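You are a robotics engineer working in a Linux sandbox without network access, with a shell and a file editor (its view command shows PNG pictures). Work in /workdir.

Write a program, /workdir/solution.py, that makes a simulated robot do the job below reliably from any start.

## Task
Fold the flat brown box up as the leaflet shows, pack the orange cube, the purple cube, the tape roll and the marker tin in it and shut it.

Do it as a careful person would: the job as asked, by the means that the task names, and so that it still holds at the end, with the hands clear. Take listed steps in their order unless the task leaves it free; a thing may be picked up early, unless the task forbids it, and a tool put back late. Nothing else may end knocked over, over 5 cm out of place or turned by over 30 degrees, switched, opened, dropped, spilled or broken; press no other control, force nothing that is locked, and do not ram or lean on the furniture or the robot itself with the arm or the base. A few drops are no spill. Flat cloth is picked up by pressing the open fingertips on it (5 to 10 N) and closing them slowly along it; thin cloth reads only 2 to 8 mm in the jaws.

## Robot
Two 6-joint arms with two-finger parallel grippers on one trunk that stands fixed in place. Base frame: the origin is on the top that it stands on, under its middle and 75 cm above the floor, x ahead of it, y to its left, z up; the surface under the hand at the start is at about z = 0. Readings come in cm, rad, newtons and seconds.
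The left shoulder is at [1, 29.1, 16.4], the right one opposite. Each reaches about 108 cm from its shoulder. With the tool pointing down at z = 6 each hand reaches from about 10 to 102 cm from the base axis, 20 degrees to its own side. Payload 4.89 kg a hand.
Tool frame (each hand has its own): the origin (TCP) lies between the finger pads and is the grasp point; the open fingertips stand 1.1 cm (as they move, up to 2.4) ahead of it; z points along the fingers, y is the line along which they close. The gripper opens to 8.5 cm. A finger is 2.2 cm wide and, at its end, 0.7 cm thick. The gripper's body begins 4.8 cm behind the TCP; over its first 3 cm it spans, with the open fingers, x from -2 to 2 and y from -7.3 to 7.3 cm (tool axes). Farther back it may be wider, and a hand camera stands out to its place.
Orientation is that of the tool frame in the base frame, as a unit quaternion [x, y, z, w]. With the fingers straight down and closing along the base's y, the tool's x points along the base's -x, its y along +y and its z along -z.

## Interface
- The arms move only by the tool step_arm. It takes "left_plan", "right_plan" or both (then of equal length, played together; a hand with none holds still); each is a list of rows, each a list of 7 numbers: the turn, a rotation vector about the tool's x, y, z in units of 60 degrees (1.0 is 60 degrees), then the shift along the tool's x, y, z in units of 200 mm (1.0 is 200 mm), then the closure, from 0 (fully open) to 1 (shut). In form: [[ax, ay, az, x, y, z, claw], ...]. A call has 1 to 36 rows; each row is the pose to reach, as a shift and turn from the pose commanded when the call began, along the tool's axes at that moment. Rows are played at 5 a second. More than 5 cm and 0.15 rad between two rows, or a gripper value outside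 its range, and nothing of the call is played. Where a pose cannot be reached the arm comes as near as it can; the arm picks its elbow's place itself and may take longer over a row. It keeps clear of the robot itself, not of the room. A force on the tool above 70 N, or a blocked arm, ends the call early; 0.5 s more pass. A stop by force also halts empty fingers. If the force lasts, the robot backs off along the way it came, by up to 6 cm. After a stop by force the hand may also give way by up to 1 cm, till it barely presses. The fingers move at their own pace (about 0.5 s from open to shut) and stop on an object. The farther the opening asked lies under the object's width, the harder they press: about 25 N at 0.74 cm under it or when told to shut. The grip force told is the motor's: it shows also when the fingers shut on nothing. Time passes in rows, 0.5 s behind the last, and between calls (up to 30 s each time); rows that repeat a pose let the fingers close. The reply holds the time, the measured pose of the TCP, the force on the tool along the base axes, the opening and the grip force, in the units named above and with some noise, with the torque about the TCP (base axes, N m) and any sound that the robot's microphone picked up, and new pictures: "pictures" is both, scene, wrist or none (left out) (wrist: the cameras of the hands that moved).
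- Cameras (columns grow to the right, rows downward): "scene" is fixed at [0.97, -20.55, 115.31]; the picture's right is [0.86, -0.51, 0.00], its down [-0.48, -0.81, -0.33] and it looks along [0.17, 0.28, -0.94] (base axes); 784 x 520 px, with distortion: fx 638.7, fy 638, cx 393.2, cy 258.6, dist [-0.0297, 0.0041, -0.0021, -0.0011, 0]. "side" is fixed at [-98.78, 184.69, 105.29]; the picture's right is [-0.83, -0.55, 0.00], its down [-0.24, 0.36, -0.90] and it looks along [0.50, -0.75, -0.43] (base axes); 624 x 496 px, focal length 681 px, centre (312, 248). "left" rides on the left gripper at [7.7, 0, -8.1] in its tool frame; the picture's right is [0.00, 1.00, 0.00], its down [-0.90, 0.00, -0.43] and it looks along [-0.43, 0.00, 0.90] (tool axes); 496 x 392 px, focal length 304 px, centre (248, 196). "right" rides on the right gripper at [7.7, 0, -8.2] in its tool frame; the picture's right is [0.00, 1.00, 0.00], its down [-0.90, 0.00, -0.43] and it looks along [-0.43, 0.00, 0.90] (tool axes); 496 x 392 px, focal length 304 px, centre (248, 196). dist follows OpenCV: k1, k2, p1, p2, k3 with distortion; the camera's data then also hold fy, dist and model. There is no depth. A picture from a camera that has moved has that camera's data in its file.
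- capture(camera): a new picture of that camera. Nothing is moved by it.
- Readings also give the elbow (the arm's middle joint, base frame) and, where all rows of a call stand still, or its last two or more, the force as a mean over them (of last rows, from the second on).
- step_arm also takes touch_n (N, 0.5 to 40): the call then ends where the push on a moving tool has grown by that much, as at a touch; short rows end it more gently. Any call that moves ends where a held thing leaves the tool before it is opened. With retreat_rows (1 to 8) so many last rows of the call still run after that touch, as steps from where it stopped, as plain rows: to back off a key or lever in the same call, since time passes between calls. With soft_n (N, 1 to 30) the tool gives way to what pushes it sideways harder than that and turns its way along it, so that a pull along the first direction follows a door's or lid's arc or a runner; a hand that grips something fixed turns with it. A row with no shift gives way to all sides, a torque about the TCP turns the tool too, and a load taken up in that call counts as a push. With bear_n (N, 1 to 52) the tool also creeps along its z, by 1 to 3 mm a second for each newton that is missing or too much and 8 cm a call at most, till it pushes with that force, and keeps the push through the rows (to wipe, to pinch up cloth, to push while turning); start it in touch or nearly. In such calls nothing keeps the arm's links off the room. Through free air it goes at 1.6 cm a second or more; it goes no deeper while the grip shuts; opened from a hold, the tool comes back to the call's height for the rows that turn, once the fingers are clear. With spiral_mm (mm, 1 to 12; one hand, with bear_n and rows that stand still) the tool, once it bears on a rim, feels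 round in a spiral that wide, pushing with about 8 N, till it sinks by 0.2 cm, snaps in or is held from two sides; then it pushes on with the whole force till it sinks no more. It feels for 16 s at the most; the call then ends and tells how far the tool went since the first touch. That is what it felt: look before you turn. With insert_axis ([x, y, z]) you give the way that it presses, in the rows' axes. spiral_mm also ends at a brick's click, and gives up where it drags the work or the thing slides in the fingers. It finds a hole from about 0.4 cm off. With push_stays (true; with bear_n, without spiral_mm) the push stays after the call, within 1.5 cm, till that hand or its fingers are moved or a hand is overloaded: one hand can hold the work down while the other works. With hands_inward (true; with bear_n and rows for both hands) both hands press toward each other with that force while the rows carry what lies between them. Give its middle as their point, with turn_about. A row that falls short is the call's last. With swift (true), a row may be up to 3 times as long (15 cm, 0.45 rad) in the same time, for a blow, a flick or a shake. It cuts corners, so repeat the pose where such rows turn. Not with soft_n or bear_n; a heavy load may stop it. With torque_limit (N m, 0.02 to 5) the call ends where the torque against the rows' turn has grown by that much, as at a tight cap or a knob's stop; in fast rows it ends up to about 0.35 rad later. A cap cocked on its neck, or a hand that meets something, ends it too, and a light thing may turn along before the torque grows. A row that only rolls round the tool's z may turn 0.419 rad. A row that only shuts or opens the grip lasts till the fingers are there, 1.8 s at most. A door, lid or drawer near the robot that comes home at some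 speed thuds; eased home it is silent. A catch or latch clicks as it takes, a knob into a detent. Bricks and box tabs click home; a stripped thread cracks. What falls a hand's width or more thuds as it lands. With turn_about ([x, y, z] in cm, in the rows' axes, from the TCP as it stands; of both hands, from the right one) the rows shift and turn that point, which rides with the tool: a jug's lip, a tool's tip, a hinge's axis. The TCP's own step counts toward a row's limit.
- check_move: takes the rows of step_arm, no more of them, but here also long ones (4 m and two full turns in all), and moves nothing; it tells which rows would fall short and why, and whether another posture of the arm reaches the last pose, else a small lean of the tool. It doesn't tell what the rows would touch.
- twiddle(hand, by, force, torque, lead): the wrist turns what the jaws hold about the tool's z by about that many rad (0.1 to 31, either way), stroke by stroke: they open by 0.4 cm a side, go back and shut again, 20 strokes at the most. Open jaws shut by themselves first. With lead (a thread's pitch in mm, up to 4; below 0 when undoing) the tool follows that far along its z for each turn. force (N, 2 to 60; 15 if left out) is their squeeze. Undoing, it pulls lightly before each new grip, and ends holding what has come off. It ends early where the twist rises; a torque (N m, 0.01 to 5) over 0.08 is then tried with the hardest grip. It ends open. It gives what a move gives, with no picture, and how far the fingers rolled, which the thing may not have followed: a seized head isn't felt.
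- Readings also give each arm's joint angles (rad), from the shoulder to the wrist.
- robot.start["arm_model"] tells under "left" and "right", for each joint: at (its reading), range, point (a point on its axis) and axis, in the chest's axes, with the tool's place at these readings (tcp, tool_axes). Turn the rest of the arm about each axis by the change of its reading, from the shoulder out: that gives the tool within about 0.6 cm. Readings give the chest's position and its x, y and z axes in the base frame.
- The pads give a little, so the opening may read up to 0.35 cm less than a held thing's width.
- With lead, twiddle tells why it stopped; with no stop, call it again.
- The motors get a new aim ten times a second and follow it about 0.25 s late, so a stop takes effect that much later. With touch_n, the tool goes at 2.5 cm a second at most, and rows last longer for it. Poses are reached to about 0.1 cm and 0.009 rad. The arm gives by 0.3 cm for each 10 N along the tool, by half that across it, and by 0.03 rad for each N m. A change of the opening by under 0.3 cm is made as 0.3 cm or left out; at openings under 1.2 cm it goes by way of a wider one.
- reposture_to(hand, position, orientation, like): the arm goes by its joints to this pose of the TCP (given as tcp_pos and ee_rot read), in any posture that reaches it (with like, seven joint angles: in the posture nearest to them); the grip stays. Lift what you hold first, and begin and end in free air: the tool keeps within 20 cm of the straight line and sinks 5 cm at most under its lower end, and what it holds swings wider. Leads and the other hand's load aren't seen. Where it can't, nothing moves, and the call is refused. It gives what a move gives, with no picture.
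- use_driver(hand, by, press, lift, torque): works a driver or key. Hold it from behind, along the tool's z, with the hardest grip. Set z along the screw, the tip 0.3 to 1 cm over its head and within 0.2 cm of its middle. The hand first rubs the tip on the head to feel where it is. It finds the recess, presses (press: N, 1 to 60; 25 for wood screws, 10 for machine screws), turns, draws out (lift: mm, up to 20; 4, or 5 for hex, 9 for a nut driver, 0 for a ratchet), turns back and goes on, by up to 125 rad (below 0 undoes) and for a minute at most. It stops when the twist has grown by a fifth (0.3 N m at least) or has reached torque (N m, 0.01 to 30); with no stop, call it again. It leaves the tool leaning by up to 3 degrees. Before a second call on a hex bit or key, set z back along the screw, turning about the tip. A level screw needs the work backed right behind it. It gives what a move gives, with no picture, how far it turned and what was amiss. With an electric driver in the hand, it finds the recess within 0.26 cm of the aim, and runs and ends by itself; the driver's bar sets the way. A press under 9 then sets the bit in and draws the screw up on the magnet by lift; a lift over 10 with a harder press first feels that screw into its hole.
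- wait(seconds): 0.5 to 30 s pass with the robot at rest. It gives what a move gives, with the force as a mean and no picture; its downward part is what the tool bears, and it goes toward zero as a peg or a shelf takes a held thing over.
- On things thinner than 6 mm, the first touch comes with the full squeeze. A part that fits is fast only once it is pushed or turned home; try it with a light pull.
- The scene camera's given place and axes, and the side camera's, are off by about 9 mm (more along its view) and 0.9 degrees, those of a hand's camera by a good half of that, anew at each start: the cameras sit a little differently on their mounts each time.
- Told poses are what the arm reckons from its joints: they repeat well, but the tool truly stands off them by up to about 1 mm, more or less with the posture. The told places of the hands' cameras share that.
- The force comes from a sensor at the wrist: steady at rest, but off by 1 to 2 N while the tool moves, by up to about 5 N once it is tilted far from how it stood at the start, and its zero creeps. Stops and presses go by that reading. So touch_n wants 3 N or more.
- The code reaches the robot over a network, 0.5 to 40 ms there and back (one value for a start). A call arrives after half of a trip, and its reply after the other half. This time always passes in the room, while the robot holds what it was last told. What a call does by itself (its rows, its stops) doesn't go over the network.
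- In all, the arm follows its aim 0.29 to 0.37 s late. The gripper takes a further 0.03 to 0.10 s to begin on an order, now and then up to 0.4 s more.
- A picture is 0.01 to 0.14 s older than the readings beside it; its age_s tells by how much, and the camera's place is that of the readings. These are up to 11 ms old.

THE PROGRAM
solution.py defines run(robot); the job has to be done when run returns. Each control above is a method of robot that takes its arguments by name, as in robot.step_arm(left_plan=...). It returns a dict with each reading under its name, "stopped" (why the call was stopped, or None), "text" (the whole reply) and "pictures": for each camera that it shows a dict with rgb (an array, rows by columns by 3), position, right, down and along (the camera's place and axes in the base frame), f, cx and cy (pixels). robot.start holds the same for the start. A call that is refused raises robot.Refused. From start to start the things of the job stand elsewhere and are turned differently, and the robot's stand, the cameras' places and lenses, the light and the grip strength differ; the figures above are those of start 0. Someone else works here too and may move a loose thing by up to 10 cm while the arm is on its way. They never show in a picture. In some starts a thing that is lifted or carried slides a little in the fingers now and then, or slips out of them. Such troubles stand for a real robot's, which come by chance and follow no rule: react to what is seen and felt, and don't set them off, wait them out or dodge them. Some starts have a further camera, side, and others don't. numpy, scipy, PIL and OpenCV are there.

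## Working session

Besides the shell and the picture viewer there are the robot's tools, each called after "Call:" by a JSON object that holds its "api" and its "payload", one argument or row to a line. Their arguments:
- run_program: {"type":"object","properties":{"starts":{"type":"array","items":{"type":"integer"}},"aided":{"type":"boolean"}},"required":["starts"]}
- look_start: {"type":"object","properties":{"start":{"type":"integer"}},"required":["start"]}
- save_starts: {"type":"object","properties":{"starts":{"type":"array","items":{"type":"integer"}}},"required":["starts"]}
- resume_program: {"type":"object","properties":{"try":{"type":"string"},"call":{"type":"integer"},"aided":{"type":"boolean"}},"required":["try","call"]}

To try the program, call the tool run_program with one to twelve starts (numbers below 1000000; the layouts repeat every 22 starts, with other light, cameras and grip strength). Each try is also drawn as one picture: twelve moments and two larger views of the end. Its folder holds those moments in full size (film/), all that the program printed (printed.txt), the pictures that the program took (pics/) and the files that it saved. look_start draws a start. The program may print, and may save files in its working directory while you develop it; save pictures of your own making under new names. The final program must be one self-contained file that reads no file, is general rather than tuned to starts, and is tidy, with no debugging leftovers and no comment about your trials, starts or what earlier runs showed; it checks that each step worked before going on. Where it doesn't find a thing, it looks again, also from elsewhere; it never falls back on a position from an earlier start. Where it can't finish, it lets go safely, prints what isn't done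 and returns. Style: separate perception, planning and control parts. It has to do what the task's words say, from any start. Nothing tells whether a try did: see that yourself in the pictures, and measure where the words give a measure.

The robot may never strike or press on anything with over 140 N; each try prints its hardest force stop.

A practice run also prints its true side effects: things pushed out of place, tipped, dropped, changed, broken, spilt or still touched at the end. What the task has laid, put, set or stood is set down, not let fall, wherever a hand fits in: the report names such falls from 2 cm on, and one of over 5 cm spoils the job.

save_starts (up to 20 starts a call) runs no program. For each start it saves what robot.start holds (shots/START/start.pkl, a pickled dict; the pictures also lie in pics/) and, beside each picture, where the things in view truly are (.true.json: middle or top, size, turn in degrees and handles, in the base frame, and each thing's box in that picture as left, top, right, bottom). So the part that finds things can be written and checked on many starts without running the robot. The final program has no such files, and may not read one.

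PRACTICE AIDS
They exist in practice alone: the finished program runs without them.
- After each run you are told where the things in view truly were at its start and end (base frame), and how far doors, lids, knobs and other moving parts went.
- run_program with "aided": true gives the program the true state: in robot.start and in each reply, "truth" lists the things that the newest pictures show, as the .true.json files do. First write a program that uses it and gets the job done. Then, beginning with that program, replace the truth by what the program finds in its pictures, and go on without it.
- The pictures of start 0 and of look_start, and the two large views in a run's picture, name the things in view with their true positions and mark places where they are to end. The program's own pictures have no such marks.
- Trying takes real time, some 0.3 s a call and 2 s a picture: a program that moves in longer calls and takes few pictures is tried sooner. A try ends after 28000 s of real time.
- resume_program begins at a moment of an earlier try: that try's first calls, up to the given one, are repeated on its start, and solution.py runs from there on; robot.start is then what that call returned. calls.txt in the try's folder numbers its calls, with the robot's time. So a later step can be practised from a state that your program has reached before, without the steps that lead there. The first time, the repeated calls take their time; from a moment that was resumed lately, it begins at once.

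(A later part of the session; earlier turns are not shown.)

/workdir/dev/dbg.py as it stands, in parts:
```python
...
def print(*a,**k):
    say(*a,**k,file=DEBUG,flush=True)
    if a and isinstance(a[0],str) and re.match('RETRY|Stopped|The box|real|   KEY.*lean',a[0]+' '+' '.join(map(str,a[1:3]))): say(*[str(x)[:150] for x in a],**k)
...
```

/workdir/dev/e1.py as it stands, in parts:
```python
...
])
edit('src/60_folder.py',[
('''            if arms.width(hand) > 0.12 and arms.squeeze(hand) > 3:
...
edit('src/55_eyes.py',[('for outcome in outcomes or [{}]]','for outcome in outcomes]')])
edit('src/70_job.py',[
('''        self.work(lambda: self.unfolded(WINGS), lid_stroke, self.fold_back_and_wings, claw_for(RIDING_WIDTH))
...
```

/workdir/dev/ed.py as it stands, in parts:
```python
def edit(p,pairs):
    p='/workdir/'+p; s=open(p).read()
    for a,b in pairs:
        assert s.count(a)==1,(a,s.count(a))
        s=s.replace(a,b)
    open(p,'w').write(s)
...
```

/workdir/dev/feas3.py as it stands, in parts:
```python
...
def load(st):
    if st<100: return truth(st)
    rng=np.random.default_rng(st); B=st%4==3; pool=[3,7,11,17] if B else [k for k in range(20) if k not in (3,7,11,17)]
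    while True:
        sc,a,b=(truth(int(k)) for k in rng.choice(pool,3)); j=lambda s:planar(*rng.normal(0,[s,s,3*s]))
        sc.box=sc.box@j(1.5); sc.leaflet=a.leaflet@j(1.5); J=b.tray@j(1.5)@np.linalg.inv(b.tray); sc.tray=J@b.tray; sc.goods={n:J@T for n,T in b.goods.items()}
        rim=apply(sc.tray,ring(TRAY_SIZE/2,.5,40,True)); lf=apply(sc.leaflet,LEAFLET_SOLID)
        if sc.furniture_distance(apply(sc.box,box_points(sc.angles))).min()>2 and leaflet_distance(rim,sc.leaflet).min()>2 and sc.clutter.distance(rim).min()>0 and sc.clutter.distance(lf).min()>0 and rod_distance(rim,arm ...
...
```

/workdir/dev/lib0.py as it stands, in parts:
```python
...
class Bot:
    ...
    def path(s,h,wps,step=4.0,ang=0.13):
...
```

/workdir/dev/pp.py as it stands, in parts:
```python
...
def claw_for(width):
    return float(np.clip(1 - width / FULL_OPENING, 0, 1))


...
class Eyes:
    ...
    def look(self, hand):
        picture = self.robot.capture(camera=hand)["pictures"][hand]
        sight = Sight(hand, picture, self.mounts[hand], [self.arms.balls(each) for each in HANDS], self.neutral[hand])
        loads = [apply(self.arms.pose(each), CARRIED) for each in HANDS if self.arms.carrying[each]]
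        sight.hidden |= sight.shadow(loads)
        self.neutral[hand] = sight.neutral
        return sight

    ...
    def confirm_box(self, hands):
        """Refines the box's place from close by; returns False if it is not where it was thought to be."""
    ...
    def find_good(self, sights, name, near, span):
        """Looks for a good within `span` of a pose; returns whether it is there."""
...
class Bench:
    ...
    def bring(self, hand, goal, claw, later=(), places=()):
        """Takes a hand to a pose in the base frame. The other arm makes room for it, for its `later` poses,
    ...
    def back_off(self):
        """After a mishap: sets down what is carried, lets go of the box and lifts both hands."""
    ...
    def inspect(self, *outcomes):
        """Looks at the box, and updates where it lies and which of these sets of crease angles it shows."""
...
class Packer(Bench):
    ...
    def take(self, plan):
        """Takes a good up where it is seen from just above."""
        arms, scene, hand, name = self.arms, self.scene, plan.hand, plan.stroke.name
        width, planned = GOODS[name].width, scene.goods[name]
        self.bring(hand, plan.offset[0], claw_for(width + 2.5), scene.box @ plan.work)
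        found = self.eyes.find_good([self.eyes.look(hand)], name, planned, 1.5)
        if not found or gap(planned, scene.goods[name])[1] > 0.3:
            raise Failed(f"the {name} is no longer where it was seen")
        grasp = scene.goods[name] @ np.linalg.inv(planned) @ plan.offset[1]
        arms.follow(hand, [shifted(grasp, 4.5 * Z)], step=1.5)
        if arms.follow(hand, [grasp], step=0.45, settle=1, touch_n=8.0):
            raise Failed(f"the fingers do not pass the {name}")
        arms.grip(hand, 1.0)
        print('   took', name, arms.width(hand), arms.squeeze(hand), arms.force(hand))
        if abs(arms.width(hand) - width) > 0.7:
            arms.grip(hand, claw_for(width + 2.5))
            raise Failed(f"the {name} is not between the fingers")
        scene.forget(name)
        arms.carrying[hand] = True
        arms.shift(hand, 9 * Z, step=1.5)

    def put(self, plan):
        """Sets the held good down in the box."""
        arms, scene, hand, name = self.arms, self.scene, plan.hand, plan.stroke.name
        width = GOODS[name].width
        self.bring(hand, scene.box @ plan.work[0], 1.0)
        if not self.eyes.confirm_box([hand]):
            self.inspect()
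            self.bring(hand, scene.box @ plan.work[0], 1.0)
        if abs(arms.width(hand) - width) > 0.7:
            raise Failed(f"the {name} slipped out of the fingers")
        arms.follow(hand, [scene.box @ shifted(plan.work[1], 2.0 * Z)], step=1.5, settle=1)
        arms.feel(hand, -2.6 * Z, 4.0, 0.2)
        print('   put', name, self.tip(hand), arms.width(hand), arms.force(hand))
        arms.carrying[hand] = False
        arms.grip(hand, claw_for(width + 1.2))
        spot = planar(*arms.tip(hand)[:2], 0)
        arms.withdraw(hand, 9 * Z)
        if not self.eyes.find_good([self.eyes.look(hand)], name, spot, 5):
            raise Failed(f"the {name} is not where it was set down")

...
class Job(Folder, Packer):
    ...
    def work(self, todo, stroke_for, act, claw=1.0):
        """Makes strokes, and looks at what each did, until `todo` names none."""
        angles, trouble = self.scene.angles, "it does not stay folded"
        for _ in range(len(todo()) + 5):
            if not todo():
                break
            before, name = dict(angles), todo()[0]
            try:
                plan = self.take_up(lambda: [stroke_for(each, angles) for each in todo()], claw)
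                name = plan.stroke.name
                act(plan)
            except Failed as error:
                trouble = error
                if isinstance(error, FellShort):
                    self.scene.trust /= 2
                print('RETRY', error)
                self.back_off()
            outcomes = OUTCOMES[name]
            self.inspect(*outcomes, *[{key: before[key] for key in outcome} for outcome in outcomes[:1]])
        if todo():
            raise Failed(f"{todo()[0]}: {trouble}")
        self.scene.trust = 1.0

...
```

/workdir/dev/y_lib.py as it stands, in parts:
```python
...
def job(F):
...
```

```bash
cd /workdir && grep -n -A45 "^pack" runs/111_start94/debug.txt | cut -c1-190 | head -90; for s in 102 103 101; do echo "=== $s"; grep -n -B6 -A6 -E "RETRY|STOP" runs/111_start$s/debug.txt | cut -c1-220; done
```

```text
157:pack orange cube right 2.4 1.7 t 896
158-   pattern orange cube 1.0
159-   took orange cube 3.4 38.3 [-0.8 -0.6  0.7]
160-   confirm 1.0 1.0 22.0 0.11 0.1
161-   put orange cube [-3.97 -3.38  0.72] 3.4 [-1.2 -0.6  0.8]
162-   pattern orange cube 1.0
163:pack purple cube left 2.5 1.8 t 927
164-   pattern purple cube 1.0
165-   took purple cube 3.4 38.5 [ 0.2 -0.7  0.5]
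166-   KEY 382 heard thud
167-   SOUND 382 heard: thud
168-STOP stopped in row 22 (left hand): the held thing left the tool; the commanded pose is now the measured one [ 0.32 -0.39  2.3   1.74  1.6   1.92] [0.4  0.1  1.29 1.4  1.57 1.83]
169-RETRY the left hand's move ended early (stopped in row 22 (left hand): the held thing left the tool; the commanded pose is now the measured one)
170-   view left 0.85 0
171-   pattern purple cube 1.0
172:pack tape roll left 2.4 2.4 t 969
173-   pattern tape roll 0.94
174-   took tape roll 5.07 37.1 [0.  0.  0.9]
175-   confirm 1.0 0.9 8.0 0.14 0.0
176-   put tape roll [-3.73  3.79  0.49] 4.93 [ 0.2 -0.9  1.1]
177-   pattern tape roll 0.87
178:pack marker tin right 2.0 1.2 t 997
179-   pattern marker tin 1.0
180-   took marker tin 4.83 37.5 [-0.4 -1.6  0.3]
181-   confirm 1.0 0.88 22.0 0.19 0.2
182-   put marker tin [ 3.93 -3.43  0.42] 4.83 [-0.3 -0.7  0.8]
183-   pattern marker tin 0.97
184-   view right 0.84 0
185-   pattern orange cube 1.0
186-   pattern purple cube 1.0
187-   pattern tape roll 0.74
188-   pattern marker tin 1.0
189-  move to [32. 30.] 175.0 for shut 1.5
190-   confirm 1.0 0.78 34.0 0.1 0.0
191-   view left 0.79 0
192-   fit 1.0 0.91 116.5 {'back': 42, 'lid': 23}
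193-     = find_box True call 424 log 70 ([32.0, 29.9], 175)
194-plan shut right 1.5 1.2 off -6.0 z [ 0.3 -0.3 -0.9] t 1054
195-   confirm 0.97 0.87 97.5 0.01 0.0
196-   pin [-6.  -9.6  5.3] [ 0.1  0.1 -1. ] [-2.  -1.8 34.7]
197-   push [-8.2 14.2  2.2] F [-0.7  1.6 -1. ] w 4.59 call 433
198-   push [-8.2 12.7  3.1] F [-0.2  3.2 -1.1] w 4.59 call 434
199-   push [-8.2 11.   3.4] F [-1.4  3.5  0.3] w 4.59 call 435
200-   push [-8.2 14.5  1.9] F [-0.5  0.9  1. ] w 4.59 call 437
201-   push [-8.2 14.4  4.5] F [-0.6  2.1 -0.4] w 4.59 call 438
202-   push [-8.2 11.5  7.2] F [ 1.   2.  -0.5] w 4.59 call 439
203-   push [-8.2 10.5  7.5] F [ 0.2  2.2 -0.1] w 4.59 call 440
204-   push [-8.2  8.1  8.2] F [-2.6  2.2 -1.8] w 4.59 call 441
205-   push [-8.2  5.5  8.5] F [-3.1  7.7 -0.1] w 4.73 call 442
206-   push [-8.3  4.3  8.7] F [-3.7  5.5 -1.1] w 4.62 call 443
207-   push [-8.2  6.   7.6] F [ 0.1  1.1 -0.1] w 4.59 call 444
208-   push [-8.2  4.8  7.3] F [-0.1  2.1 -0.2] w 4.59 call 448
209-   push [-8.2 -3.5  7.3] F [-0.4  1.9  0.2] w 4.59 call 449
210-   push [-8.2 -5.2  5. ] F [-0.3  2.1  2.3] w 4.59 call 450
211-   shut [-8.2 -5.2  4.5] F [1.2 0.4 1.7] w 4.59 call 452
212-   view right 0.83 0
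213-   fit 1.0 0.95 118.0 {'back': 88, 'lid': 89}
214-     = find_box True call 457 log 73 ([32.0, 30.4], 174)
215-The box is folded, packed and shut.
216-real 1823.9208765029907
=== 102
128-plan right wing left 3.0 1.1 off -2 z [ 0.3 -0.2 -0.9] t 687
129-   confirm 1.0 0.99 71.0 0.11 0.2
130-   pin [ 0.  -3.   0.7] [ 0.   0.4 -0.9] [-4.5 -3.8 40.5]
131-   bears [-0.06 -0.12  0.5 ]
132-   on [-2.1 30.6  1.1] F [-0.5  2.1 -0.1] w 6.45 call 285
133-   ridden [-2.   3.5 17.1] F [-0.7 -0.1 -0.5] w 6.4 call 286
134:STOP stopped in row 5 (left hand): the held thing left the tool; the commanded pose is now the measured one [ 1.15 -0.22  2.17  1.8   1.89 -1.1 ] [ 0.55  0.27  2.22  2.36  1.17 -1.92]
135:STOP stopped in row 5 (left hand): the held thing left the tool; the commanded pose is now the measured one [ 1.15 -0.21  2.19  1.82  1.88 -1.09] [ 0.55  0.27  2.22  2.36  1.17 -1.92]
136-   grip 0.88 17.8
137-   pull 0.0 [-4.8  3.6  0.6] 1.33
138-   back up [-2.   9.6 20.1] F [-2.5  4.7 -6.1] w 1.35 call 302
139-   held [-2.  17.  18.4] F [-0.7 -1.   0.3] w 0.88 call 305
140-wing right wing 2.4 1.5 t 764
141-       10 1.3 0.88 2.9       22 2.9 0.91 5.0       33 4.8 1.09 5.9       44 9.5 1.33 7.5       56 15.7 1.43 6.9       72 13.1 1.35 8.9       90 6.1 1.2 7.6       108 4.2 1.2 10.3       155 4.2 0.88 4.1   wing push 8.
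--
147-   view left 0.82 0
148-   fit 1.0 0.97 121.5 {'back': 45, 'lid': 22, 'flap': 104}
149-     = find_box True call 342 log 53 ([24.1, 7.7], 106)
150-pack orange cube left 2.5 2.5 t 916
151-   pattern orange cube 1.0
152-   KEY 346 left hand out of reach, approached as far as the arm can row 6 (row 6: the arm would meet the other arm; short by 0.4 cm and 0.0 rad)
153:STOP out of reach [1.05 0.53 1.68 2.21 1.57 2.67] [ 0.18 -1.08  2.64  1.58  0.79 -1.75]
154:RETRY the left hand did not reach its pose
155-   view left 0.82 0
156-   pattern orange cube 1.0
157-pack orange cube right 2.4 2.4 t 932
158-   pattern orange cube 1.0
159-   took orange cube 3.41 23.6 [ 0.2 -0.5  0.8]
160-   confirm 1.0 0.99 28.0 0.14 0.1
=== 103
164-   view left 0.83 0
165-   fit 1.0 0.98 99.0 {'back': 48, 'lid': 16, 'flap': 92}
166-     = find_box True call 376 log 60 ([14.8, 19.3], 175)
167-pack orange cube left 2.3 2.3 t 1003
168-   pattern orange cube 1.0
169-   KEY 380 left hand out of reach, approached as far as the arm can row 4 (row 4: the arm would meet the other arm; short by 1.0 cm and 0.017 rad)
170:STOP out of reach [ 1.16  0.45  1.71  2.17  1.57 -1.69] [0.58 0.23 1.73 1.35 1.07 2.75]
171:RETRY the left hand did not reach its pose
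172-   view left 0.83 0
173-   pattern orange cube 0.96
174-pack orange cube left 0.5 -0.2 t 1017
175-   pattern orange cube 1.0
176-   took orange cube 3.4 22.8 [ 0.  -0.4  0.4]
177-   confirm 1.0 1.0 19.0 0.04 0.1
--
214-   push [-8.1 14.5  1.9] F [-1.9  0.3  0.6] w 4.59 call 467
215-   push [-8.1 14.4  4.4] F [-1.2  0.3 -0.7] w 4.59 call 468
216-   push [-8.1 11.5  7.2] F [-1.   0.9 -0.2] w 4.59 call 469
217-   push [-8.1 10.6  7.5] F [-0.9  1.1 -0.2] w 4.59 call 470
218-   push [-8.1  8.2  8.1] F [-3.7  1.4 -1.2] w 4.59 call 471
219-   push [-8.1  5.5  8.4] F [-3.3  5.9 -0.2] w 4.75 call 472
220:STOP stopped in row 5 (right hand): the held thing left the tool; the commanded pose is now the measured one [ 0.18 -0.34  2.58  2.    1.22 -1.45] [ 0.7   0.07  2.2   2.24  1.21 -1.83]
221-   push [-8.3  4.3  8.6] F [-4.6  2.9  0. ] w 4.64 call 474
222-   push [-8.1  6.1  7.5] F [-1.3  0.6  1.1] w 4.59 call 475
223-   push [-8.1  4.9  7.1] F [-0.3  1.1  0.7] w 4.59 call 479
224-   push [-8.1 -3.5  7.2] F [-0.5  0.4  0.7] w 4.59 call 480
225-   push [-8.2 -5.2  4.8] F [-0.4  1.3  1.6] w 4.59 call 481
226-   shut [-8.2 -5.2  4.4] F [0.5 0.2 1.6] w 4.64 call 483
=== 101
100-   pin [-5.   3.   0.4] [ 0.   0.2 -1. ] [-2.9 -2.9 40.6]
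101-   arc [ 5.  -6.8  5.8] F [ 1.5 -1.5  5.3] w 0.0 call 219
102-   down [ 4.9 -8.1  2.4] F [-4.  10.4 16.5] w 5.37 call 221
103-   pinch [ 5.  -9.1  2.1] F [1.6 5.5 5.1] w 2.09 call 222
104-   pinched [ 5.  -9.6  2. ] F [ 0.1 -0.3  0.3] w 0.92 call 227
105-   pin [-5.9 -9.4  5.5] [ 0.  0. -1.] [-0.7 -2.5 45.6]
106:STOP stopped in row 1 (right hand): the force on the tool passed its limit at 70 N (the readings are from after the stop); the commanded pose is now the measured one [ 0.55 -0.13  2.58  2.43  1.4  -1.72] [1.1  0.12 2
107-   KEY 239 heard click, click
108-   SOUND 239 heard: click, click
109-   ratchet [-5.8 -9.2  5.3] F [-4.   2.6 34.4] w 0.0 call 244
110-   view left 0.76 0
111-   fit 1.0 0.99 134.0 {'front': 90, 'inner': 90}
112-     = find_box True call 249 log 45 ([10.9, 14.0], 50)
```

View /workdir/runs/111_start94/film.png

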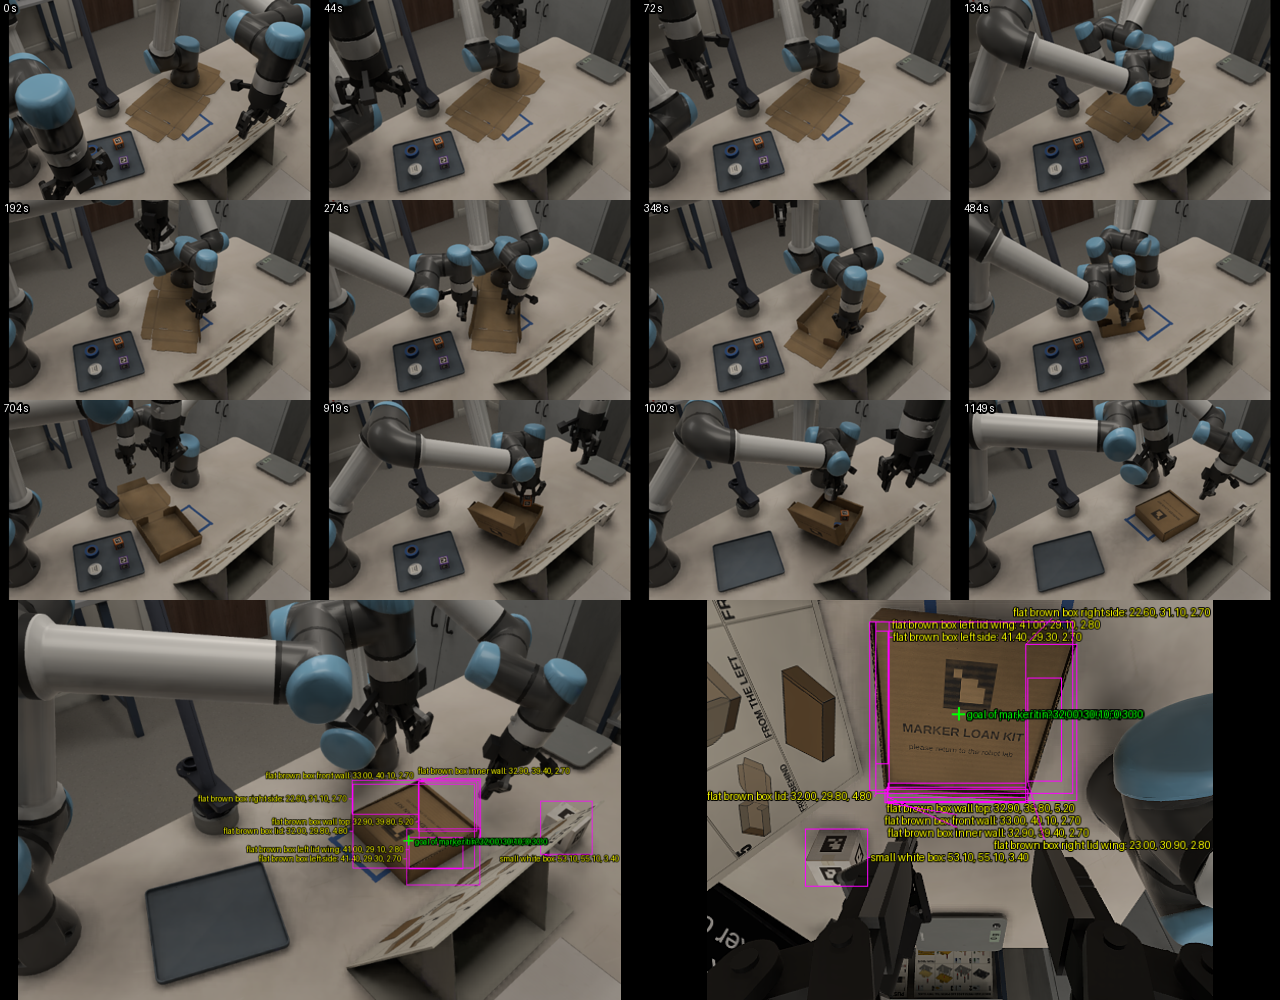

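```bash
cd /workdir && cat dev/lg.py | head -30; python3 - <<'EOF'
import pickle
L=pickle.load(open('runs/111_start94/log.pkl','rb'))
for i,e in enumerate(L):
    if i>54: print(i,e['tag'],e['call'],e['hand'],list(e['packed']))
EOF
python3 dev/lg.py 111_start94 view/out.png 3 0.8 60 63 67 68 69 70 2>&1 | tail -3
```

```text
import pickle,sys,cv2,numpy as np
# lg.py run  -> list ; lg.py run out cols scale idx...
L=pickle.load(open(f'/workdir/runs/{sys.argv[1]}/log.pkl','rb'))
if len(sys.argv)==2: print(' '.join(f"{i}:{e['tag'].replace(' ','_')}/{e['hand'][0]}" for i,e in enumerate(L))); sys.exit()
cols,sc=int(sys.argv[3]),float(sys.argv[4]); ims=[]
for i in map(int,sys.argv[5:]):
    e=L[i]; im=cv2.imdecode(e['pic']['rgb'],1)[...,::-1].copy(); im=cv2.resize(im,(int(496*sc),int(392*sc)),interpolation=cv2.INTER_CUBIC if sc>1 else cv2.INTER_AREA)
    im=np.clip(im.astype(float)*min(2.0,235/np.percentile(im,99)),0,255).astype(np.uint8)
    cv2.putText(im,f"{i} {e['tag']} {e['hand']}",(4,14),0,0.5,(0,255,255),1); ims.append(im)
ims+=[0*ims[0]]*(-len(ims)%cols)
cv2.imwrite(f'/workdir/view/{sys.argv[2]}.png',np.vstack([np.hstack(ims[k:k+cols]) for k in range(0,len(ims),cols)]))
55 confirm_box 295 right []
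56 inspect 358 left []
57 take 361 right []
58 confirm_box 367 right []
59 put 372 right []
60 take 376 left ['orange cube']
61 search 385 left ['orange cube']
62 take 387 left ['orange cube', 'purple cube']
63 confirm_box 393 left ['orange cube', 'purple cube']
64 put 398 left ['orange cube', 'purple cube']
65 take 401 right ['orange cube', 'purple cube', 'tape roll']
66 confirm_box 407 right ['orange cube', 'purple cube', 'tape roll']
67 put 412 right ['orange cube', 'purple cube', 'tape roll']
68 count_goods 414 right ['orange cube', 'purple cube', 'tape roll', 'marker tin']
69 confirm_box 417 left ['orange cube', 'purple cube', 'tape roll', 'marker tin']
70 inspect 424 left ['orange cube', 'purple cube', 'tape roll', 'marker tin']
71 confirm_box 427 left ['orange cube', 'purple cube', 'tape roll', 'marker tin']
72 confirm_box 428 right ['orange cube', 'purple cube', 'tape roll', 'marker tin']
73 inspect 457 right ['orange cube', 'purple cube', 'tape roll', 'marker tin']
```

```bash
cd /workdir && python3 dev/lg.py 111_start94 out 3 0.8 61 64 67 68 70 71; grep -n -i -r "creep\|plastic\|rest angle\|unbend" dev/*.md dev/*.txt old/*.md 2>/dev/null | head; ls dev old | head -120
```

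```text
dev:
c1.py
c2.py
c3.py
c4.py
c5.py
c6.py
c7.py
cl.py
dbg.py
e1.py
e2.py
ed.py
f2.py
feas.py
feas2.py
feas3.py
feas4.py
feas5.py
feas6.py
feas7.py
feas8.py
fin.py
frozen.py
g1.py
g2.py
g3.py
gd.py
guard.py
h1.py
kin.py
layouts.py
lg.py
lib0.py
m.py
mk.sh
mkp.sh
mont.py
o1.py
o2.py
o3.py
o4.py
or1.py
ortho.py
p1.py
p2.py
p3.py
p4.py
p5.py
p6.py
p7.py
pl.py
pp.py
pr1.py
r1.py
r2.py
rd.py
res.py
rt.py
s1.py
s2.py
sh1.py
sl.py
st.py
state.py
sv.py
sv2.py
t1.py
t10.py
t11.py
t12.py
t13.py
t14.py
t15.py
t2.py
t3.py
t4.py
t5.py
t6.py
t7.py
t8.py
t9.py
t_lid.py
t_shut.py
t_shut2.py
t_shut3.py
t_shut4.py
t_state.py
t_tin.py
t_watch.py
tin1.py
tin2.py
tin3.py
tin4.py
tin5.py
tmp.py
und.py
w1.py
x1.py
x10.py
x11.py
x12.py
x13.py
x14.py
x15.py
x16.py
x17.py
x18.py
x19.py
x2.py
x20.py
x21.py
x3.py
x4.py
x5.py
x6.py
x7.py
x8.py
x9.py
x_lib.py
```

View /workdir/view/out.png

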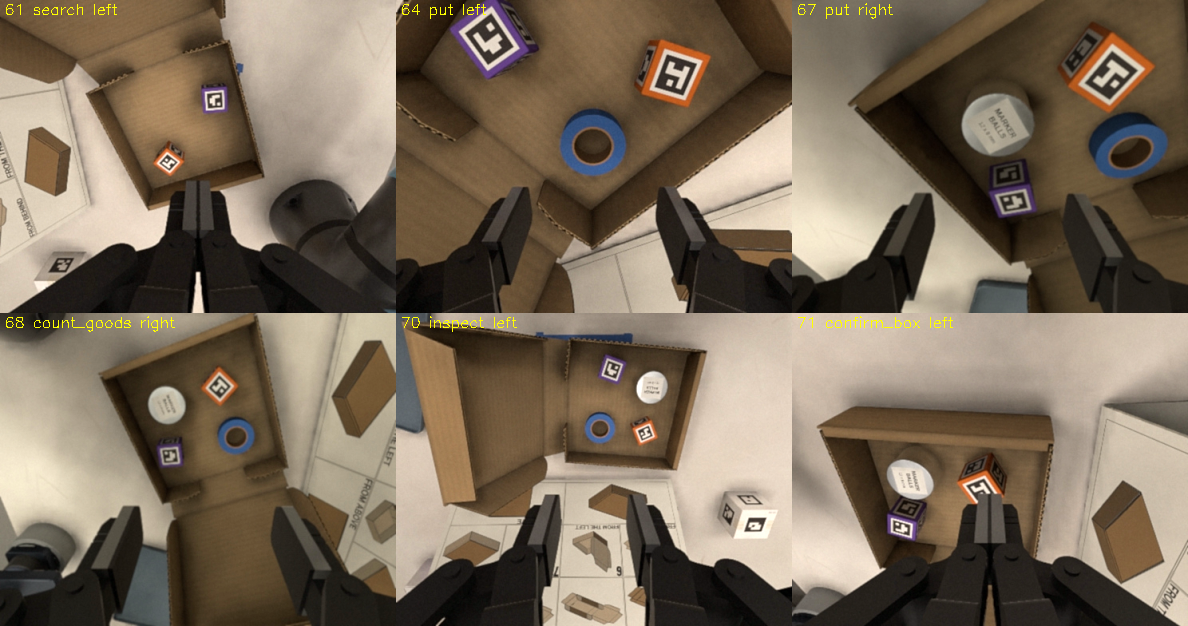

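```bash
cd /workdir && cat dev/gd.py; OMP_NUM_THREADS=1 python3 dev/gd.py 111_start102 343 347; OMP_NUM_THREADS=1 python3 dev/gd.py 111_start103 377 381; for s in 98 102 103 94 107 93 101 89 91 92 97 109; do echo "== $s: $(grep -c '^plan' runs/111_start$s/debug.txt) plans; $(grep '^plan' runs/111_start$s/debug.txt | awk '{print $2,$3}' | sed 's/ left$//;s/ right$//' | tr '\n' ',')"; grep -h -E "wing push|^   grip [0-9]|^slack" runs/111_start$s/debug.txt | sed 's/.*wing push/wing push/' | tr '\n' ';'; echo; done
```

```text
import sys; sys.path.insert(0,'/workdir/dev')
from st import *
def near(r,top=4):
    B=[balls_of(h,np.delete(r[h+'_joint angles'],2),claw_for(r[h+'_grip_width'])) for h in HANDS]
    D=np.linalg.norm(B[0][:,None]-B[1],axis=-1)-GUARD[:,None]-GUARD
    out={}
    for k in np.argsort(D.ravel())[:60]:
        i,j=np.unravel_index(k,D.shape); out.setdefault((str(PARTS[i]),str(PARTS[j])),(round(float(D[i,j]),1),int(i),int(j)))
    return list(out.items())[:top]
if __name__=='__main__':
    C=pickle.load(open(f'/workdir/runs/{sys.argv[1]}/calls.pkl','rb'))
    for n,name,k,r in C:
        if int(sys.argv[2])<=n<=int(sys.argv[3]): print(n,near(r),(r['stopped'] or '')[:50])
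343 [(('hand', 'hand'), (1.2, 43, 39)), (('wrist', 'wrist'), (2.4, 33, 33)), (('wrist', 'hand'), (2.7, 35, 36)), (('link', 'hand'), (4.1, 46, 39))] 
345 [(('wrist', 'hand'), (1.1, 30, 49)), (('wrist', 'wrist'), (2.5, 34, 35)), (('hand', 'hand'), (3.9, 37, 39)), (('wrist', 'link'), (5.1, 30, 52))] 
346 [(('wrist', 'hand'), (-0.5, 30, 49)), (('wrist', 'wrist'), (2.8, 34, 35)), (('wrist', 'link'), (3.5, 30, 52)), (('hand', 'hand'), (4.0, 36, 39))] 
347 [(('hand', 'hand'), (0.8, 43, 39)), (('wrist', 'wrist'), (2.5, 33, 33)), (('wrist', 'hand'), (2.9, 35, 36)), (('link', 'hand'), (3.6, 46, 39))] 
377 [(('wrist', 'wrist'), (3.5, 26, 30)), (('fore', 'wrist'), (5.0, 25, 30)), (('wrist', 'hand'), (5.1, 26, 37)), (('fore', 'hand'), (6.5, 25, 49))] 
378 [(('wrist', 'wrist'), (1.2, 26, 30)), (('wrist', 'hand'), (1.9, 26, 41)), (('fore', 'wrist'), (3.2, 25, 30)), (('fore', 'hand'), (3.6, 25, 41))] 
380 [(('wrist', 'hand'), (-1.0, 26, 41)), (('fore', 'hand'), (1.2, 25, 41)), (('wrist', 'wrist'), (3.7, 26, 30)), (('wrist', 'link'), (4.6, 26, 52))] 
381 [(('wrist', 'wrist'), (-0.4, 26, 30)), (('fore', 'wrist'), (1.8, 25, 30)), (('wrist', 'upper'), (3.9, 34, 11)), (('wrist', 'hand'), (4.7, 26, 36))] 
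== 98: 11 plans; right side,left side,right front,left front,right back,left back,inner,roll,flap,right wing,shut,
slack left wing;   grip 0.89 35.1;wing push 4.6;wing push 11.2;
== 102: 11 plans; left side,right side,right front,left front,right back,left back,inner,roll,flap,right wing,shut,
slack left wing;   grip 0.88 17.8;wing push 8.6;wing push 5.7;
== 103: 12 plans; right side,right side,left side,left front,left back,right front,right back,inner,roll,flap,right wing,shut,
slack left wing;   grip 0.89 17.0;wing push 11.5;wing push 3.6;
== 94: 11 plans; right side,left side,left front,right front,right back,left back,inner,roll,flap,right wing,shut,
slack left wing;   grip 0.88 24.3;wing push 5.5;wing push 11.7;
== 107: 11 plans; right side,left side,right front,left front,right back,left back,inner,roll,flap,right wing,shut,
slack left wing;   grip 0.89 27.1;wing push 11.7;wing push 4.6;
== 93: 11 plans; right side,left side,right front,left front,right back,left back,inner,roll,flap,right wing,shut,
slack left wing;   grip 0.87 20.9;wing push 2.5;wing push 4.9;
== 101: 11 plans; right side,left side,right front,right back,left front,left back,inner,roll,flap,right wing,shut,
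slack left wing;   grip 0.88 42.5;wing push 12.0;wing push 4.6;
== 89: 11 plans; right side,left side,right front,left front,right back,left back,inner,roll,flap,right wing,shut,
slack left wing;   grip 0.88 29.8;wing push 9.8;wing push 6.0;
== 91: 11 plans; right side,left side,right front,left front,left back,right back,inner,roll,flap,right wing,shut,
slack left wing;   grip 0.88 41.3;wing push 12.0;wing push 6.2;
== 92: 11 plans; right side,left side,right front,left front,right back,left back,inner,roll,flap,right wing,shut,
slack right wing;   grip 0.88 4.2;   grip 0.88 22.6;wing push 13.6;wing push 5.5;
== 97: 12 plans; right side,right side,left side,right front,right back,left front,left back,inner,roll,flap,right wing,shut,
slack right wing;   grip 0.87 34.7;wing push 6.3;wing push 10.7;
== 109: 11 plans; right side,left side,left front,right front,left back,right back,inner,roll,flap,right wing,shut,
slack left wing;   grip 0.88 25.0;wing push 12.1;wing push 4.7;
```

```bash
cd /workdir && grep -A32 "^plan right wing" runs/111_start93/debug.txt | cut -c1-260; grep -A30 "^plan shut" runs/111_start93/debug.txt | cut -c1-200; grep -A14 "^plan right side" runs/111_start103/debug.txt | cut -c1-200 | head -40
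```

```text
plan right wing left 1.0 0.1 off 0 z [ 0.2 -0.2 -1. ] t 683
   confirm 0.87 0.99 94.5 0.36 0.0
   pin [-0.  -3.   0.7] [ 0.   0.4 -0.9] [-2.8 -5.2 39.9]
   bears [ 0.07 -0.02 -1.17]
   on [ 0.1 30.7 -0.6] F [0.2 3.5 0.8] w 6.47 call 290
   ridden [ 0.1  3.3 17. ] F [-0.2  2.5  1. ] w 6.47 call 291
STOP stopped in row 5 (left hand): the held thing left the tool; the commanded pose is now the measured one [ 1.62 -0.47  2.31  1.67  1.6  -0.21] [ 1.08  0.42  2.    2.31  1.17 -1.83]
   grip 0.87 20.9
   pull 0.0 [-5.9  3.9  1.2] 1.28
   back up [ 0.   9.6 20.1] F [-0.9  6.2 -6. ] w 1.33 call 306
   held [-0.  17.1 18.3] F [0.3 0.9 1.1] w 0.84 call 309
  move to [18.  8.] 35.0 for right wing 2.4
wing right wing 2.4 1.5 t 772
       10 1.3 0.87 3.4       22 3.5 0.96 5.2       33 7.1 1.19 7.2       44 13.1 1.45 7.1       56 19.9 1.57 7.1       72 16.1 1.48 7.5       90 8.3 1.33 8.0       108 6.4 1.33 11.2       155 6.4 0.84 4.9   wing push 2.5
   wing [ 6.1 14.9 18.5] F [ 1.8 -2.3  0.1] w 0.0 call 326
  move to [28. 14.] 80.0 for left wing 2.3
wing left wing 2.3 1.4 t 832
       10 1.3 0.87 3.9       22 3.5 0.96 3.6       33 7.1 1.19 5.0       44 13.1 1.39 6.7       56 18.3 1.51 6.9       72 15.5 1.45 6.2       90 7.9 1.13 5.8       108 3.8 0.96 7.4       130 1.6 0.84 6.2   wing push 4.9
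   wing [-7.8 14.1 18.5] F [-4.3 -1.3 -1.1] w 0.0 call 343
   view left 0.81 0
   fit 1.0 0.97 113.5 {'back': 43, 'lid': 23, 'flap': 104}
     = find_box True call 348 log 53 ([27.0, 14.6], 81)
pack orange cube left 2.6 2.6 t 872
   pattern orange cube 1.0
   took orange cube 3.39 21.0 [-0.9  0.3  0.4]
   confirm 1.0 0.99 17.0 0.03 0.1
   put orange cube [-3.77  3.82  0.88] 3.39 [-0.6  0.   0.8]
   pattern orange cube 1.0
pack purple cube right 2.6 2.6 t 899
   pattern purple cube 1.0
   took purple cube 3.39 20.6 [-0.3  0.3  0. ]
   confirm 1.0 0.99 46.0 0.03 0.3
   put purple cube [3.78 3.71 0.38] 3.39 [-0.2 -0.8  1.3]
plan shut right 1.5 1.2 off -6.0 z [ 0.3 -0.3 -0.9] t 1021
   confirm 0.87 0.84 90.0 0.13 0.1
   pin [-6.1 -9.6  5.3] [ 0.   0.2 -1. ] [-5.6  0.2 34.8]
   push [-8.2 14.2  2.2] F [-1.4 -0.2 -1. ] w 4.61 call 427
   push [-8.2 12.7  3. ] F [-1.3  1.3 -1.3] w 4.61 call 428
   push [-8.2 11.1  3.4] F [-0.5  2.6  0.2] w 4.61 call 429
   push [-8.2 14.5  1.9] F [-1.1 -0.5 -0.3] w 4.61 call 431
   push [-8.2 14.5  4.4] F [-1.2  0.1 -1.5] w 4.61 call 432
   push [-8.2 11.5  7.2] F [-1.   0.6 -0.9] w 4.61 call 433
   push [-8.2 10.5  7.5] F [-0.1  0.2 -0.6] w 4.61 call 434
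   push [-8.2  8.2  8.2] F [-3.5  1.3 -1.7] w 4.61 call 435
   push [-8.2  5.5  8.4] F [-2.5  5.3  0.2] w 4.76 call 436
STOP stopped in row 5 (right hand): the held thing left the tool; the commanded pose is now the measured one [-0.02 -0.35  2.61  2.25  1.37 -1.69] [ 0.69  0.3   1.92  2.22  1.21 -1.75]
   push [-8.3  4.2  8.6] F [-4.5  2.4 -1.2] w 4.64 call 438
   push [-8.2  6.   7.6] F [-0.3  0.8  0.3] w 4.64 call 439
   push [-8.2  4.8  7.2] F [-0.5  1.1  0. ] w 4.61 call 443
   push [-8.1 -3.6  7.2] F [-0.8  0.5 -0.3] w 4.61 call 444
   push [-8.1 -5.3  4.8] F [-0.2  0.1  0.4] w 4.61 call 445
   shut [-8.2 -5.3  4.4] F [ 0.9 -0.2  0.9] w 4.64 call 447
   view right 0.83 0
   fit 1.0 0.96 117.0 {'back': 88, 'lid': 89}
     = find_box True call 452 log 71 ([24.9, 15.2], 174)
The box is folded, packed and shut.
real 1776.8277685642242
plan right side right 1.8 1.8 off 0 z [ 0.  0. -1.] t 132
   confirm 0.58 0.98 32.5 0.09 0.1
     = confirm_box False call 52 log 17 ([9.3, 15.7], 6)
   view left 0.61 0
   fit 1.0 0.98 106.0 {}
     = find_box True call 54 log 18 ([9.4, 15.8], 7)
plan right side right 1.7 1.7 off 0 z [ 0.  0. -1.] t 149
   confirm 0.77 0.98 34.5 0.15 0.2
   pin [-6.6 -0.   0.3] [ 0.  0. -1.] [-5.2  5.8 45.7]
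   edge [14.86 -0.    0.05] [3.4 0.1 0.8]
   edge [14.79  0.01  0.08] [ 8.   2.2 -0.5]
   edge [14.74  0.    0.07] [11.6  0.4  0.4]
   edge [14.7  -0.01  0.08] [14.8  1.   0.3]
   peak [6.5 0.1 2.6] F [ 2.2  0.8 10.1] w 0.0 call 71
   view left 0.64 0
   fit 1.0 0.98 75.5 {'right side': 84}
     = find_box True call 75 log 21 ([9.4, 15.9], 7)
  move to [ 9. 20.] 80.0 for left side 1.6
   confirm 0.94 0.98 63.5 0.11 0.2
   view left 0.69 0
   fit 0.99 0.98 151.0 {}
```

```bash
cd /workdir && for s in 98 102 103 94 107 93 101 89 91 92 97 109; do echo "== $s $(grep -h -E '^   grip [0-9]' runs/111_start$s/debug.txt | tail -1)"; grep -h -E "^   wing \[|wing push" runs/111_start$s/debug.txt | sed 's/^ *10 .* 90 / 90 /' | tr '\n' ' ' | sed 's/  */ /g; s/call [0-9]*/\n/g'; done
```

```text
== 98    grip 0.89 35.1
 90 0.0 0.84 6.6 108 0.0 0.84 6.9 130 0.0 0.84 5.9 wing push 4.6 wing [-7.7 14.1 18.6] F [-4.8 -0.7 2.3] w 0.0 
 90 0.7 0.89 5.5 108 0.7 0.84 8.2 155 0.0 0.84 7.7 wing push 11.2 wing [ 6.2 15.2 18.4] F [ 8.3 -11. 3.3] w 0.0 
 == 102    grip 0.88 17.8
 90 6.1 1.2 7.6 108 4.2 1.2 10.3 155 4.2 0.88 4.1 wing push 8.6 wing [ 6. 15.2 18.4] F [ 4.4 -7.1 0.7] w 0.0 
 90 7.8 0.91 6.6 108 0.4 0.88 6.3 130 0.0 0.88 6.0 wing push 5.7 wing [-7.7 14. 18.8] F [-5.6 0.7 0.5] w 0.0 
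 == 103    grip 0.89 17.0
 90 7.3 1.27 9.3 108 5.6 1.24 12.4 155 5.2 0.84 6.7 wing push 11.5 wing [ 6. 15.1 18.4] F [ 7.9 -9.8 2.1] w 0.0 
 90 7.3 1.0 8.3 108 2.1 0.89 8.1 130 0.7 0.84 6.7 wing push 3.6 wing [-7.5 13.7 18.8] F [-4.9 -2.3 1.6] w 0.0 
 == 94    grip 0.88 24.3
 90 0.4 0.85 7.8 108 0.0 0.85 8.4 130 0.0 0.85 7.3 wing push 5.5 wing [-7.8 14.1 18.6] F [-6.5 -0.5 -1.2] w 0.0 
 90 1.8 0.95 8.1 108 1.3 0.88 8.8 155 0.4 0.85 6.2 wing push 11.7 wing [ 6.2 15.1 18.4] F [ 8.8 -7.6 2.1] w 0.0 
 == 107    grip 0.89 27.1
 90 1.3 0.89 5.1 108 0.9 0.89 4.7 155 0.9 0.82 2.3 wing push 11.7 wing [ 6.3 15.1 18.4] F [ 4.2 -8.4 1.5] w 0.0 
 90 0.9 0.82 6.4 108 0.0 0.82 8.3 130 0.0 0.82 5.4 wing push 4.6 wing [-7.7 14.2 18.7] F [-4.5 0.7 -1.8] w 0.0 
 == 93    grip 0.87 20.9
 90 8.3 1.33 8.0 108 6.4 1.33 11.2 155 6.4 0.84 4.9 wing push 2.5 wing [ 6.1 14.9 18.5] F [ 1.8 -2.3 0.1] w 0.0 
 90 7.9 1.13 5.8 108 3.8 0.96 7.4 130 1.6 0.84 6.2 wing push 4.9 wing [-7.8 14.1 18.5] F [-4.3 -1.3 -1.1] w 0.0 
 == 101    grip 0.88 42.5
 90 0.0 0.84 6.4 108 0.0 0.84 6.7 155 0.0 0.84 3.6 wing push 12.0 wing [ 6.3 15. 18.5] F [ 7.5 -6.3 2.1] w 0.0 
 90 0.0 0.84 5.8 108 0.0 0.84 7.1 130 0.0 0.84 5.7 wing push 4.6 wing [-7.8 14.1 18.6] F [-4.5 2.2 -0.4] w 0.0 
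 == 89    grip 0.88 29.8
 90 2.1 0.91 6.1 108 1.0 0.83 6.4 155 0.0 0.83 6.8 wing push 9.8 wing [ 6.2 15.1 18.5] F [ 7.7 -8.5 1.4] w 0.0 
 90 0.0 0.83 7.7 108 0.0 0.83 9.2 130 0.0 0.83 6.2 wing push 6.0 wing [-7.7 14.1 18.6] F [-5.2 -1.9 -0.2] w 0.0 
 == 91    grip 0.88 41.3
 90 0.0 0.88 6.8 108 0.0 0.88 7.6 155 0.0 0.88 6.1 wing push 12.0 wing [ 6.2 15.1 18.4] F [ 8.8 -7.6 2.3] w 0.0 
 90 0.0 0.88 6.2 108 0.0 0.88 8.7 130 0.0 0.88 8.2 wing push 6.2 wing [-8. 14.1 18.7] F [-6.8 -0.6 -0.9] w 0.0 
 == 92    grip 0.88 22.6
 90 2.0 0.88 5.8 108 0.5 0.84 8.2 155 0.0 0.84 7.3 wing push 13.6 wing [-6.1 15.1 18.4] F [-10.5 -8.4 3.9] w 0.0 
 90 3.1 1.03 7.2 108 2.5 0.92 6.2 130 1.0 0.88 5.8 wing push 5.5 wing [ 7.8 14.1 18.6] F [ 4.7 -0. -1. ] w 0.0 
 == 97    grip 0.87 34.7
 90 0.3 0.87 7.4 108 0.3 0.87 7.1 130 0.3 0.85 8.0 wing push 6.3 wing [ 7.8 14.1 18.6] F [ 6.3 -1. 3. ] w 0.0 
 90 0.0 0.85 7.8 108 0.0 0.85 8.7 155 0.0 0.85 4.8 wing push 10.7 wing [-5.7 14.7 18.6] F [-7.4 -6. 2.1] w 0.0 
 == 109    grip 0.88 25.0
 90 2.0 0.97 6.1 108 1.7 0.88 5.9 155 0.5 0.84 4.0 wing push 12.1 wing [ 6.2 15.1 18.4] F [ 5.4 -8.9 3.4] w 0.0 
 90 1.0 0.84 5.6 108 0.0 0.84 6.4 130 0.0 0.84 4.5 wing push 4.7 wing [-7.8 14.1 18.6] F [-3.6 1.5 0.4] w 0.0 
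 
```

```bash
cd /workdir && ls -d runs/10[5-9]* runs/11* | wc -l; grep -l "^pack" runs/10[0-9]*/debug.txt runs/11*/debug.txt | wc -l; for f in runs/10[0-9]*/debug.txt runs/11*/debug.txt; do awk -v f=$f '/^pack/{p=1} /^plan shut/{p=0} p&&/RETRY|thud/{print f": "$0}' $f | cut -c1-170; done
```

```text
62
44
runs/106_start1/debug.txt: RETRY the tape roll is not between the fingers
runs/106_start3/debug.txt: RETRY the purple cube is not between the fingers
runs/106_start4/debug.txt: RETRY the fingers do not pass the orange cube
runs/106_start7/debug.txt: RETRY the marker tin is not between the fingers
runs/106_start8/debug.txt:    KEY 400 heard thud
runs/106_start8/debug.txt:    SOUND 400 heard: thud
runs/106_start8/debug.txt: RETRY the right hand's move ended early (stopped in row 17 (right hand): the held thing left the tool; the commanded pose is now the measured o
runs/106_start8/debug.txt: RETRY the left hand has no free way to its work
runs/106_start9/debug.txt: RETRY the right hand's move ended early (stopped in row 35 (right hand): the arm was blocked (hand on something outside); the commanded pose is
runs/107_start44/debug.txt: RETRY the right hand's move ended early (stopped in row 5 (right hand): the held thing left the tool; the commanded pose is now the measured o
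runs/107_start44/debug.txt: RETRY the box does not come to a place with room to work
runs/107_start45/debug.txt: RETRY the left arm has no free way to step aside
runs/107_start46/debug.txt: RETRY the purple cube is not between the fingers
runs/107_start48/debug.txt: RETRY the box does not come to a place with room to work
runs/107_start48/debug.txt: RETRY there is no place with room for the shut
runs/107_start48/debug.txt: RETRY there is no place with room for the shut
runs/107_start48/debug.txt: RETRY there is no place with room for the shut
runs/107_start53/debug.txt: RETRY the left arm has no free way to step aside
runs/107_start53/debug.txt: RETRY the left arm has no free way to step aside
runs/107_start53/debug.txt: RETRY the left arm has no free way to step aside
runs/107_start53/debug.txt: RETRY the left arm has no free way to step aside
runs/110_start56/debug.txt: RETRY the orange cube is no longer where it was seen
runs/110_start56/debug.txt: RETRY the purple cube is no longer where it was seen
runs/110_start58/debug.txt:    KEY 368 heard thud
runs/110_start58/debug.txt:    SOUND 368 heard: thud
runs/110_start58/debug.txt: RETRY the right hand's move ended early (stopped in row 21 (right hand): the held thing left the tool; the commanded pose is now the measured 
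runs/110_start67/debug.txt: RETRY the tape roll is not between the fingers
runs/110_start82/debug.txt: RETRY the marker tin is not between the fingers
runs/110_start87/debug.txt: RETRY the purple cube is not between the fingers
runs/111_start102/debug.txt: RETRY the left hand did not reach its pose
runs/111_start103/debug.txt: RETRY the left hand did not reach its pose
runs/111_start107/debug.txt: RETRY the orange cube is not between the fingers
runs/111_start109/debug.txt: RETRY the marker tin is not between the fingers
runs/111_start89/debug.txt: RETRY the orange cube is not between the fingers
runs/111_start94/debug.txt:    KEY 382 heard thud
runs/111_start94/debug.txt:    SOUND 382 heard: thud
runs/111_start94/debug.txt: RETRY the left hand's move ended early (stopped in row 22 (left hand): the held thing left the tool; the commanded pose is now the measured on
```

```bash
cd /workdir && cat > /tmp/t2.py <<'EOF'
import sys; sys.path.insert(0,'/workdir/dev')
from ed import *
edit('src/60_folder.py',[
('''claw_for(width + 2.5), scene.box @ plan.work)
        found = self.eyes.find_good([self.eyes.look(hand)], name, planned, 1.5)
''','''claw_for(width + 2.5), [plan.offset[1], *scene.box @ plan.work])
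        found = self.eyes.find_good([self.eyes.look(hand)], name, planned, 1.5) and name in scene.goods
'''),
('''        self.bring(hand, scene.box @ plan.work[0], 1.0)
        if not self.eyes.confirm_box([hand]):
            self.inspect()
            self.bring(hand, scene.box @ plan.work[0], 1.0)
''','''        self.bring(hand, scene.box @ plan.work[0], 1.0, scene.box @ plan.work)
        if not self.eyes.confirm_box([hand]):
            self.inspect()
            self.bring(hand, scene.box @ plan.work[0], 1.0, scene.box @ plan.work)
'''),
])
edit('src/70_job.py',[
('''        except Failed as error:
            with suppress(Failed):
                job.back_off()
            print(f"Stopped''','''        except Exception as error:  # whatever ends the job, the hands let go first
            print('TRACE', __import__('traceback').format_exc())
            with suppress(Failed):
                job.back_off()
            print(f"Stopped'''),
])
EOF
python3 /tmp/t2.py && bash dev/mk.sh && python3 dev/und.py dev/pp.py && python3 dev/fin.py /tmp/final.py && rm -rf src_112 && cp -r src src_112 && python3 -c "
print([(s,s%22) for s in (88,90,95,96,99,100,104,105,106,108,125,119)])"
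```

```text
unused globals: ['panel', 'run']
2413 lines; longest 120
            print(f"Stopped, because {error}. Not done:", "; ".join(name for name, _ in steps[done:]))
    print("The box is folded, packed and shut.")
[(88, 0), (90, 2), (95, 7), (96, 8), (99, 11), (100, 12), (104, 16), (105, 17), (106, 18), (108, 20), (125, 15), (119, 9)]
```

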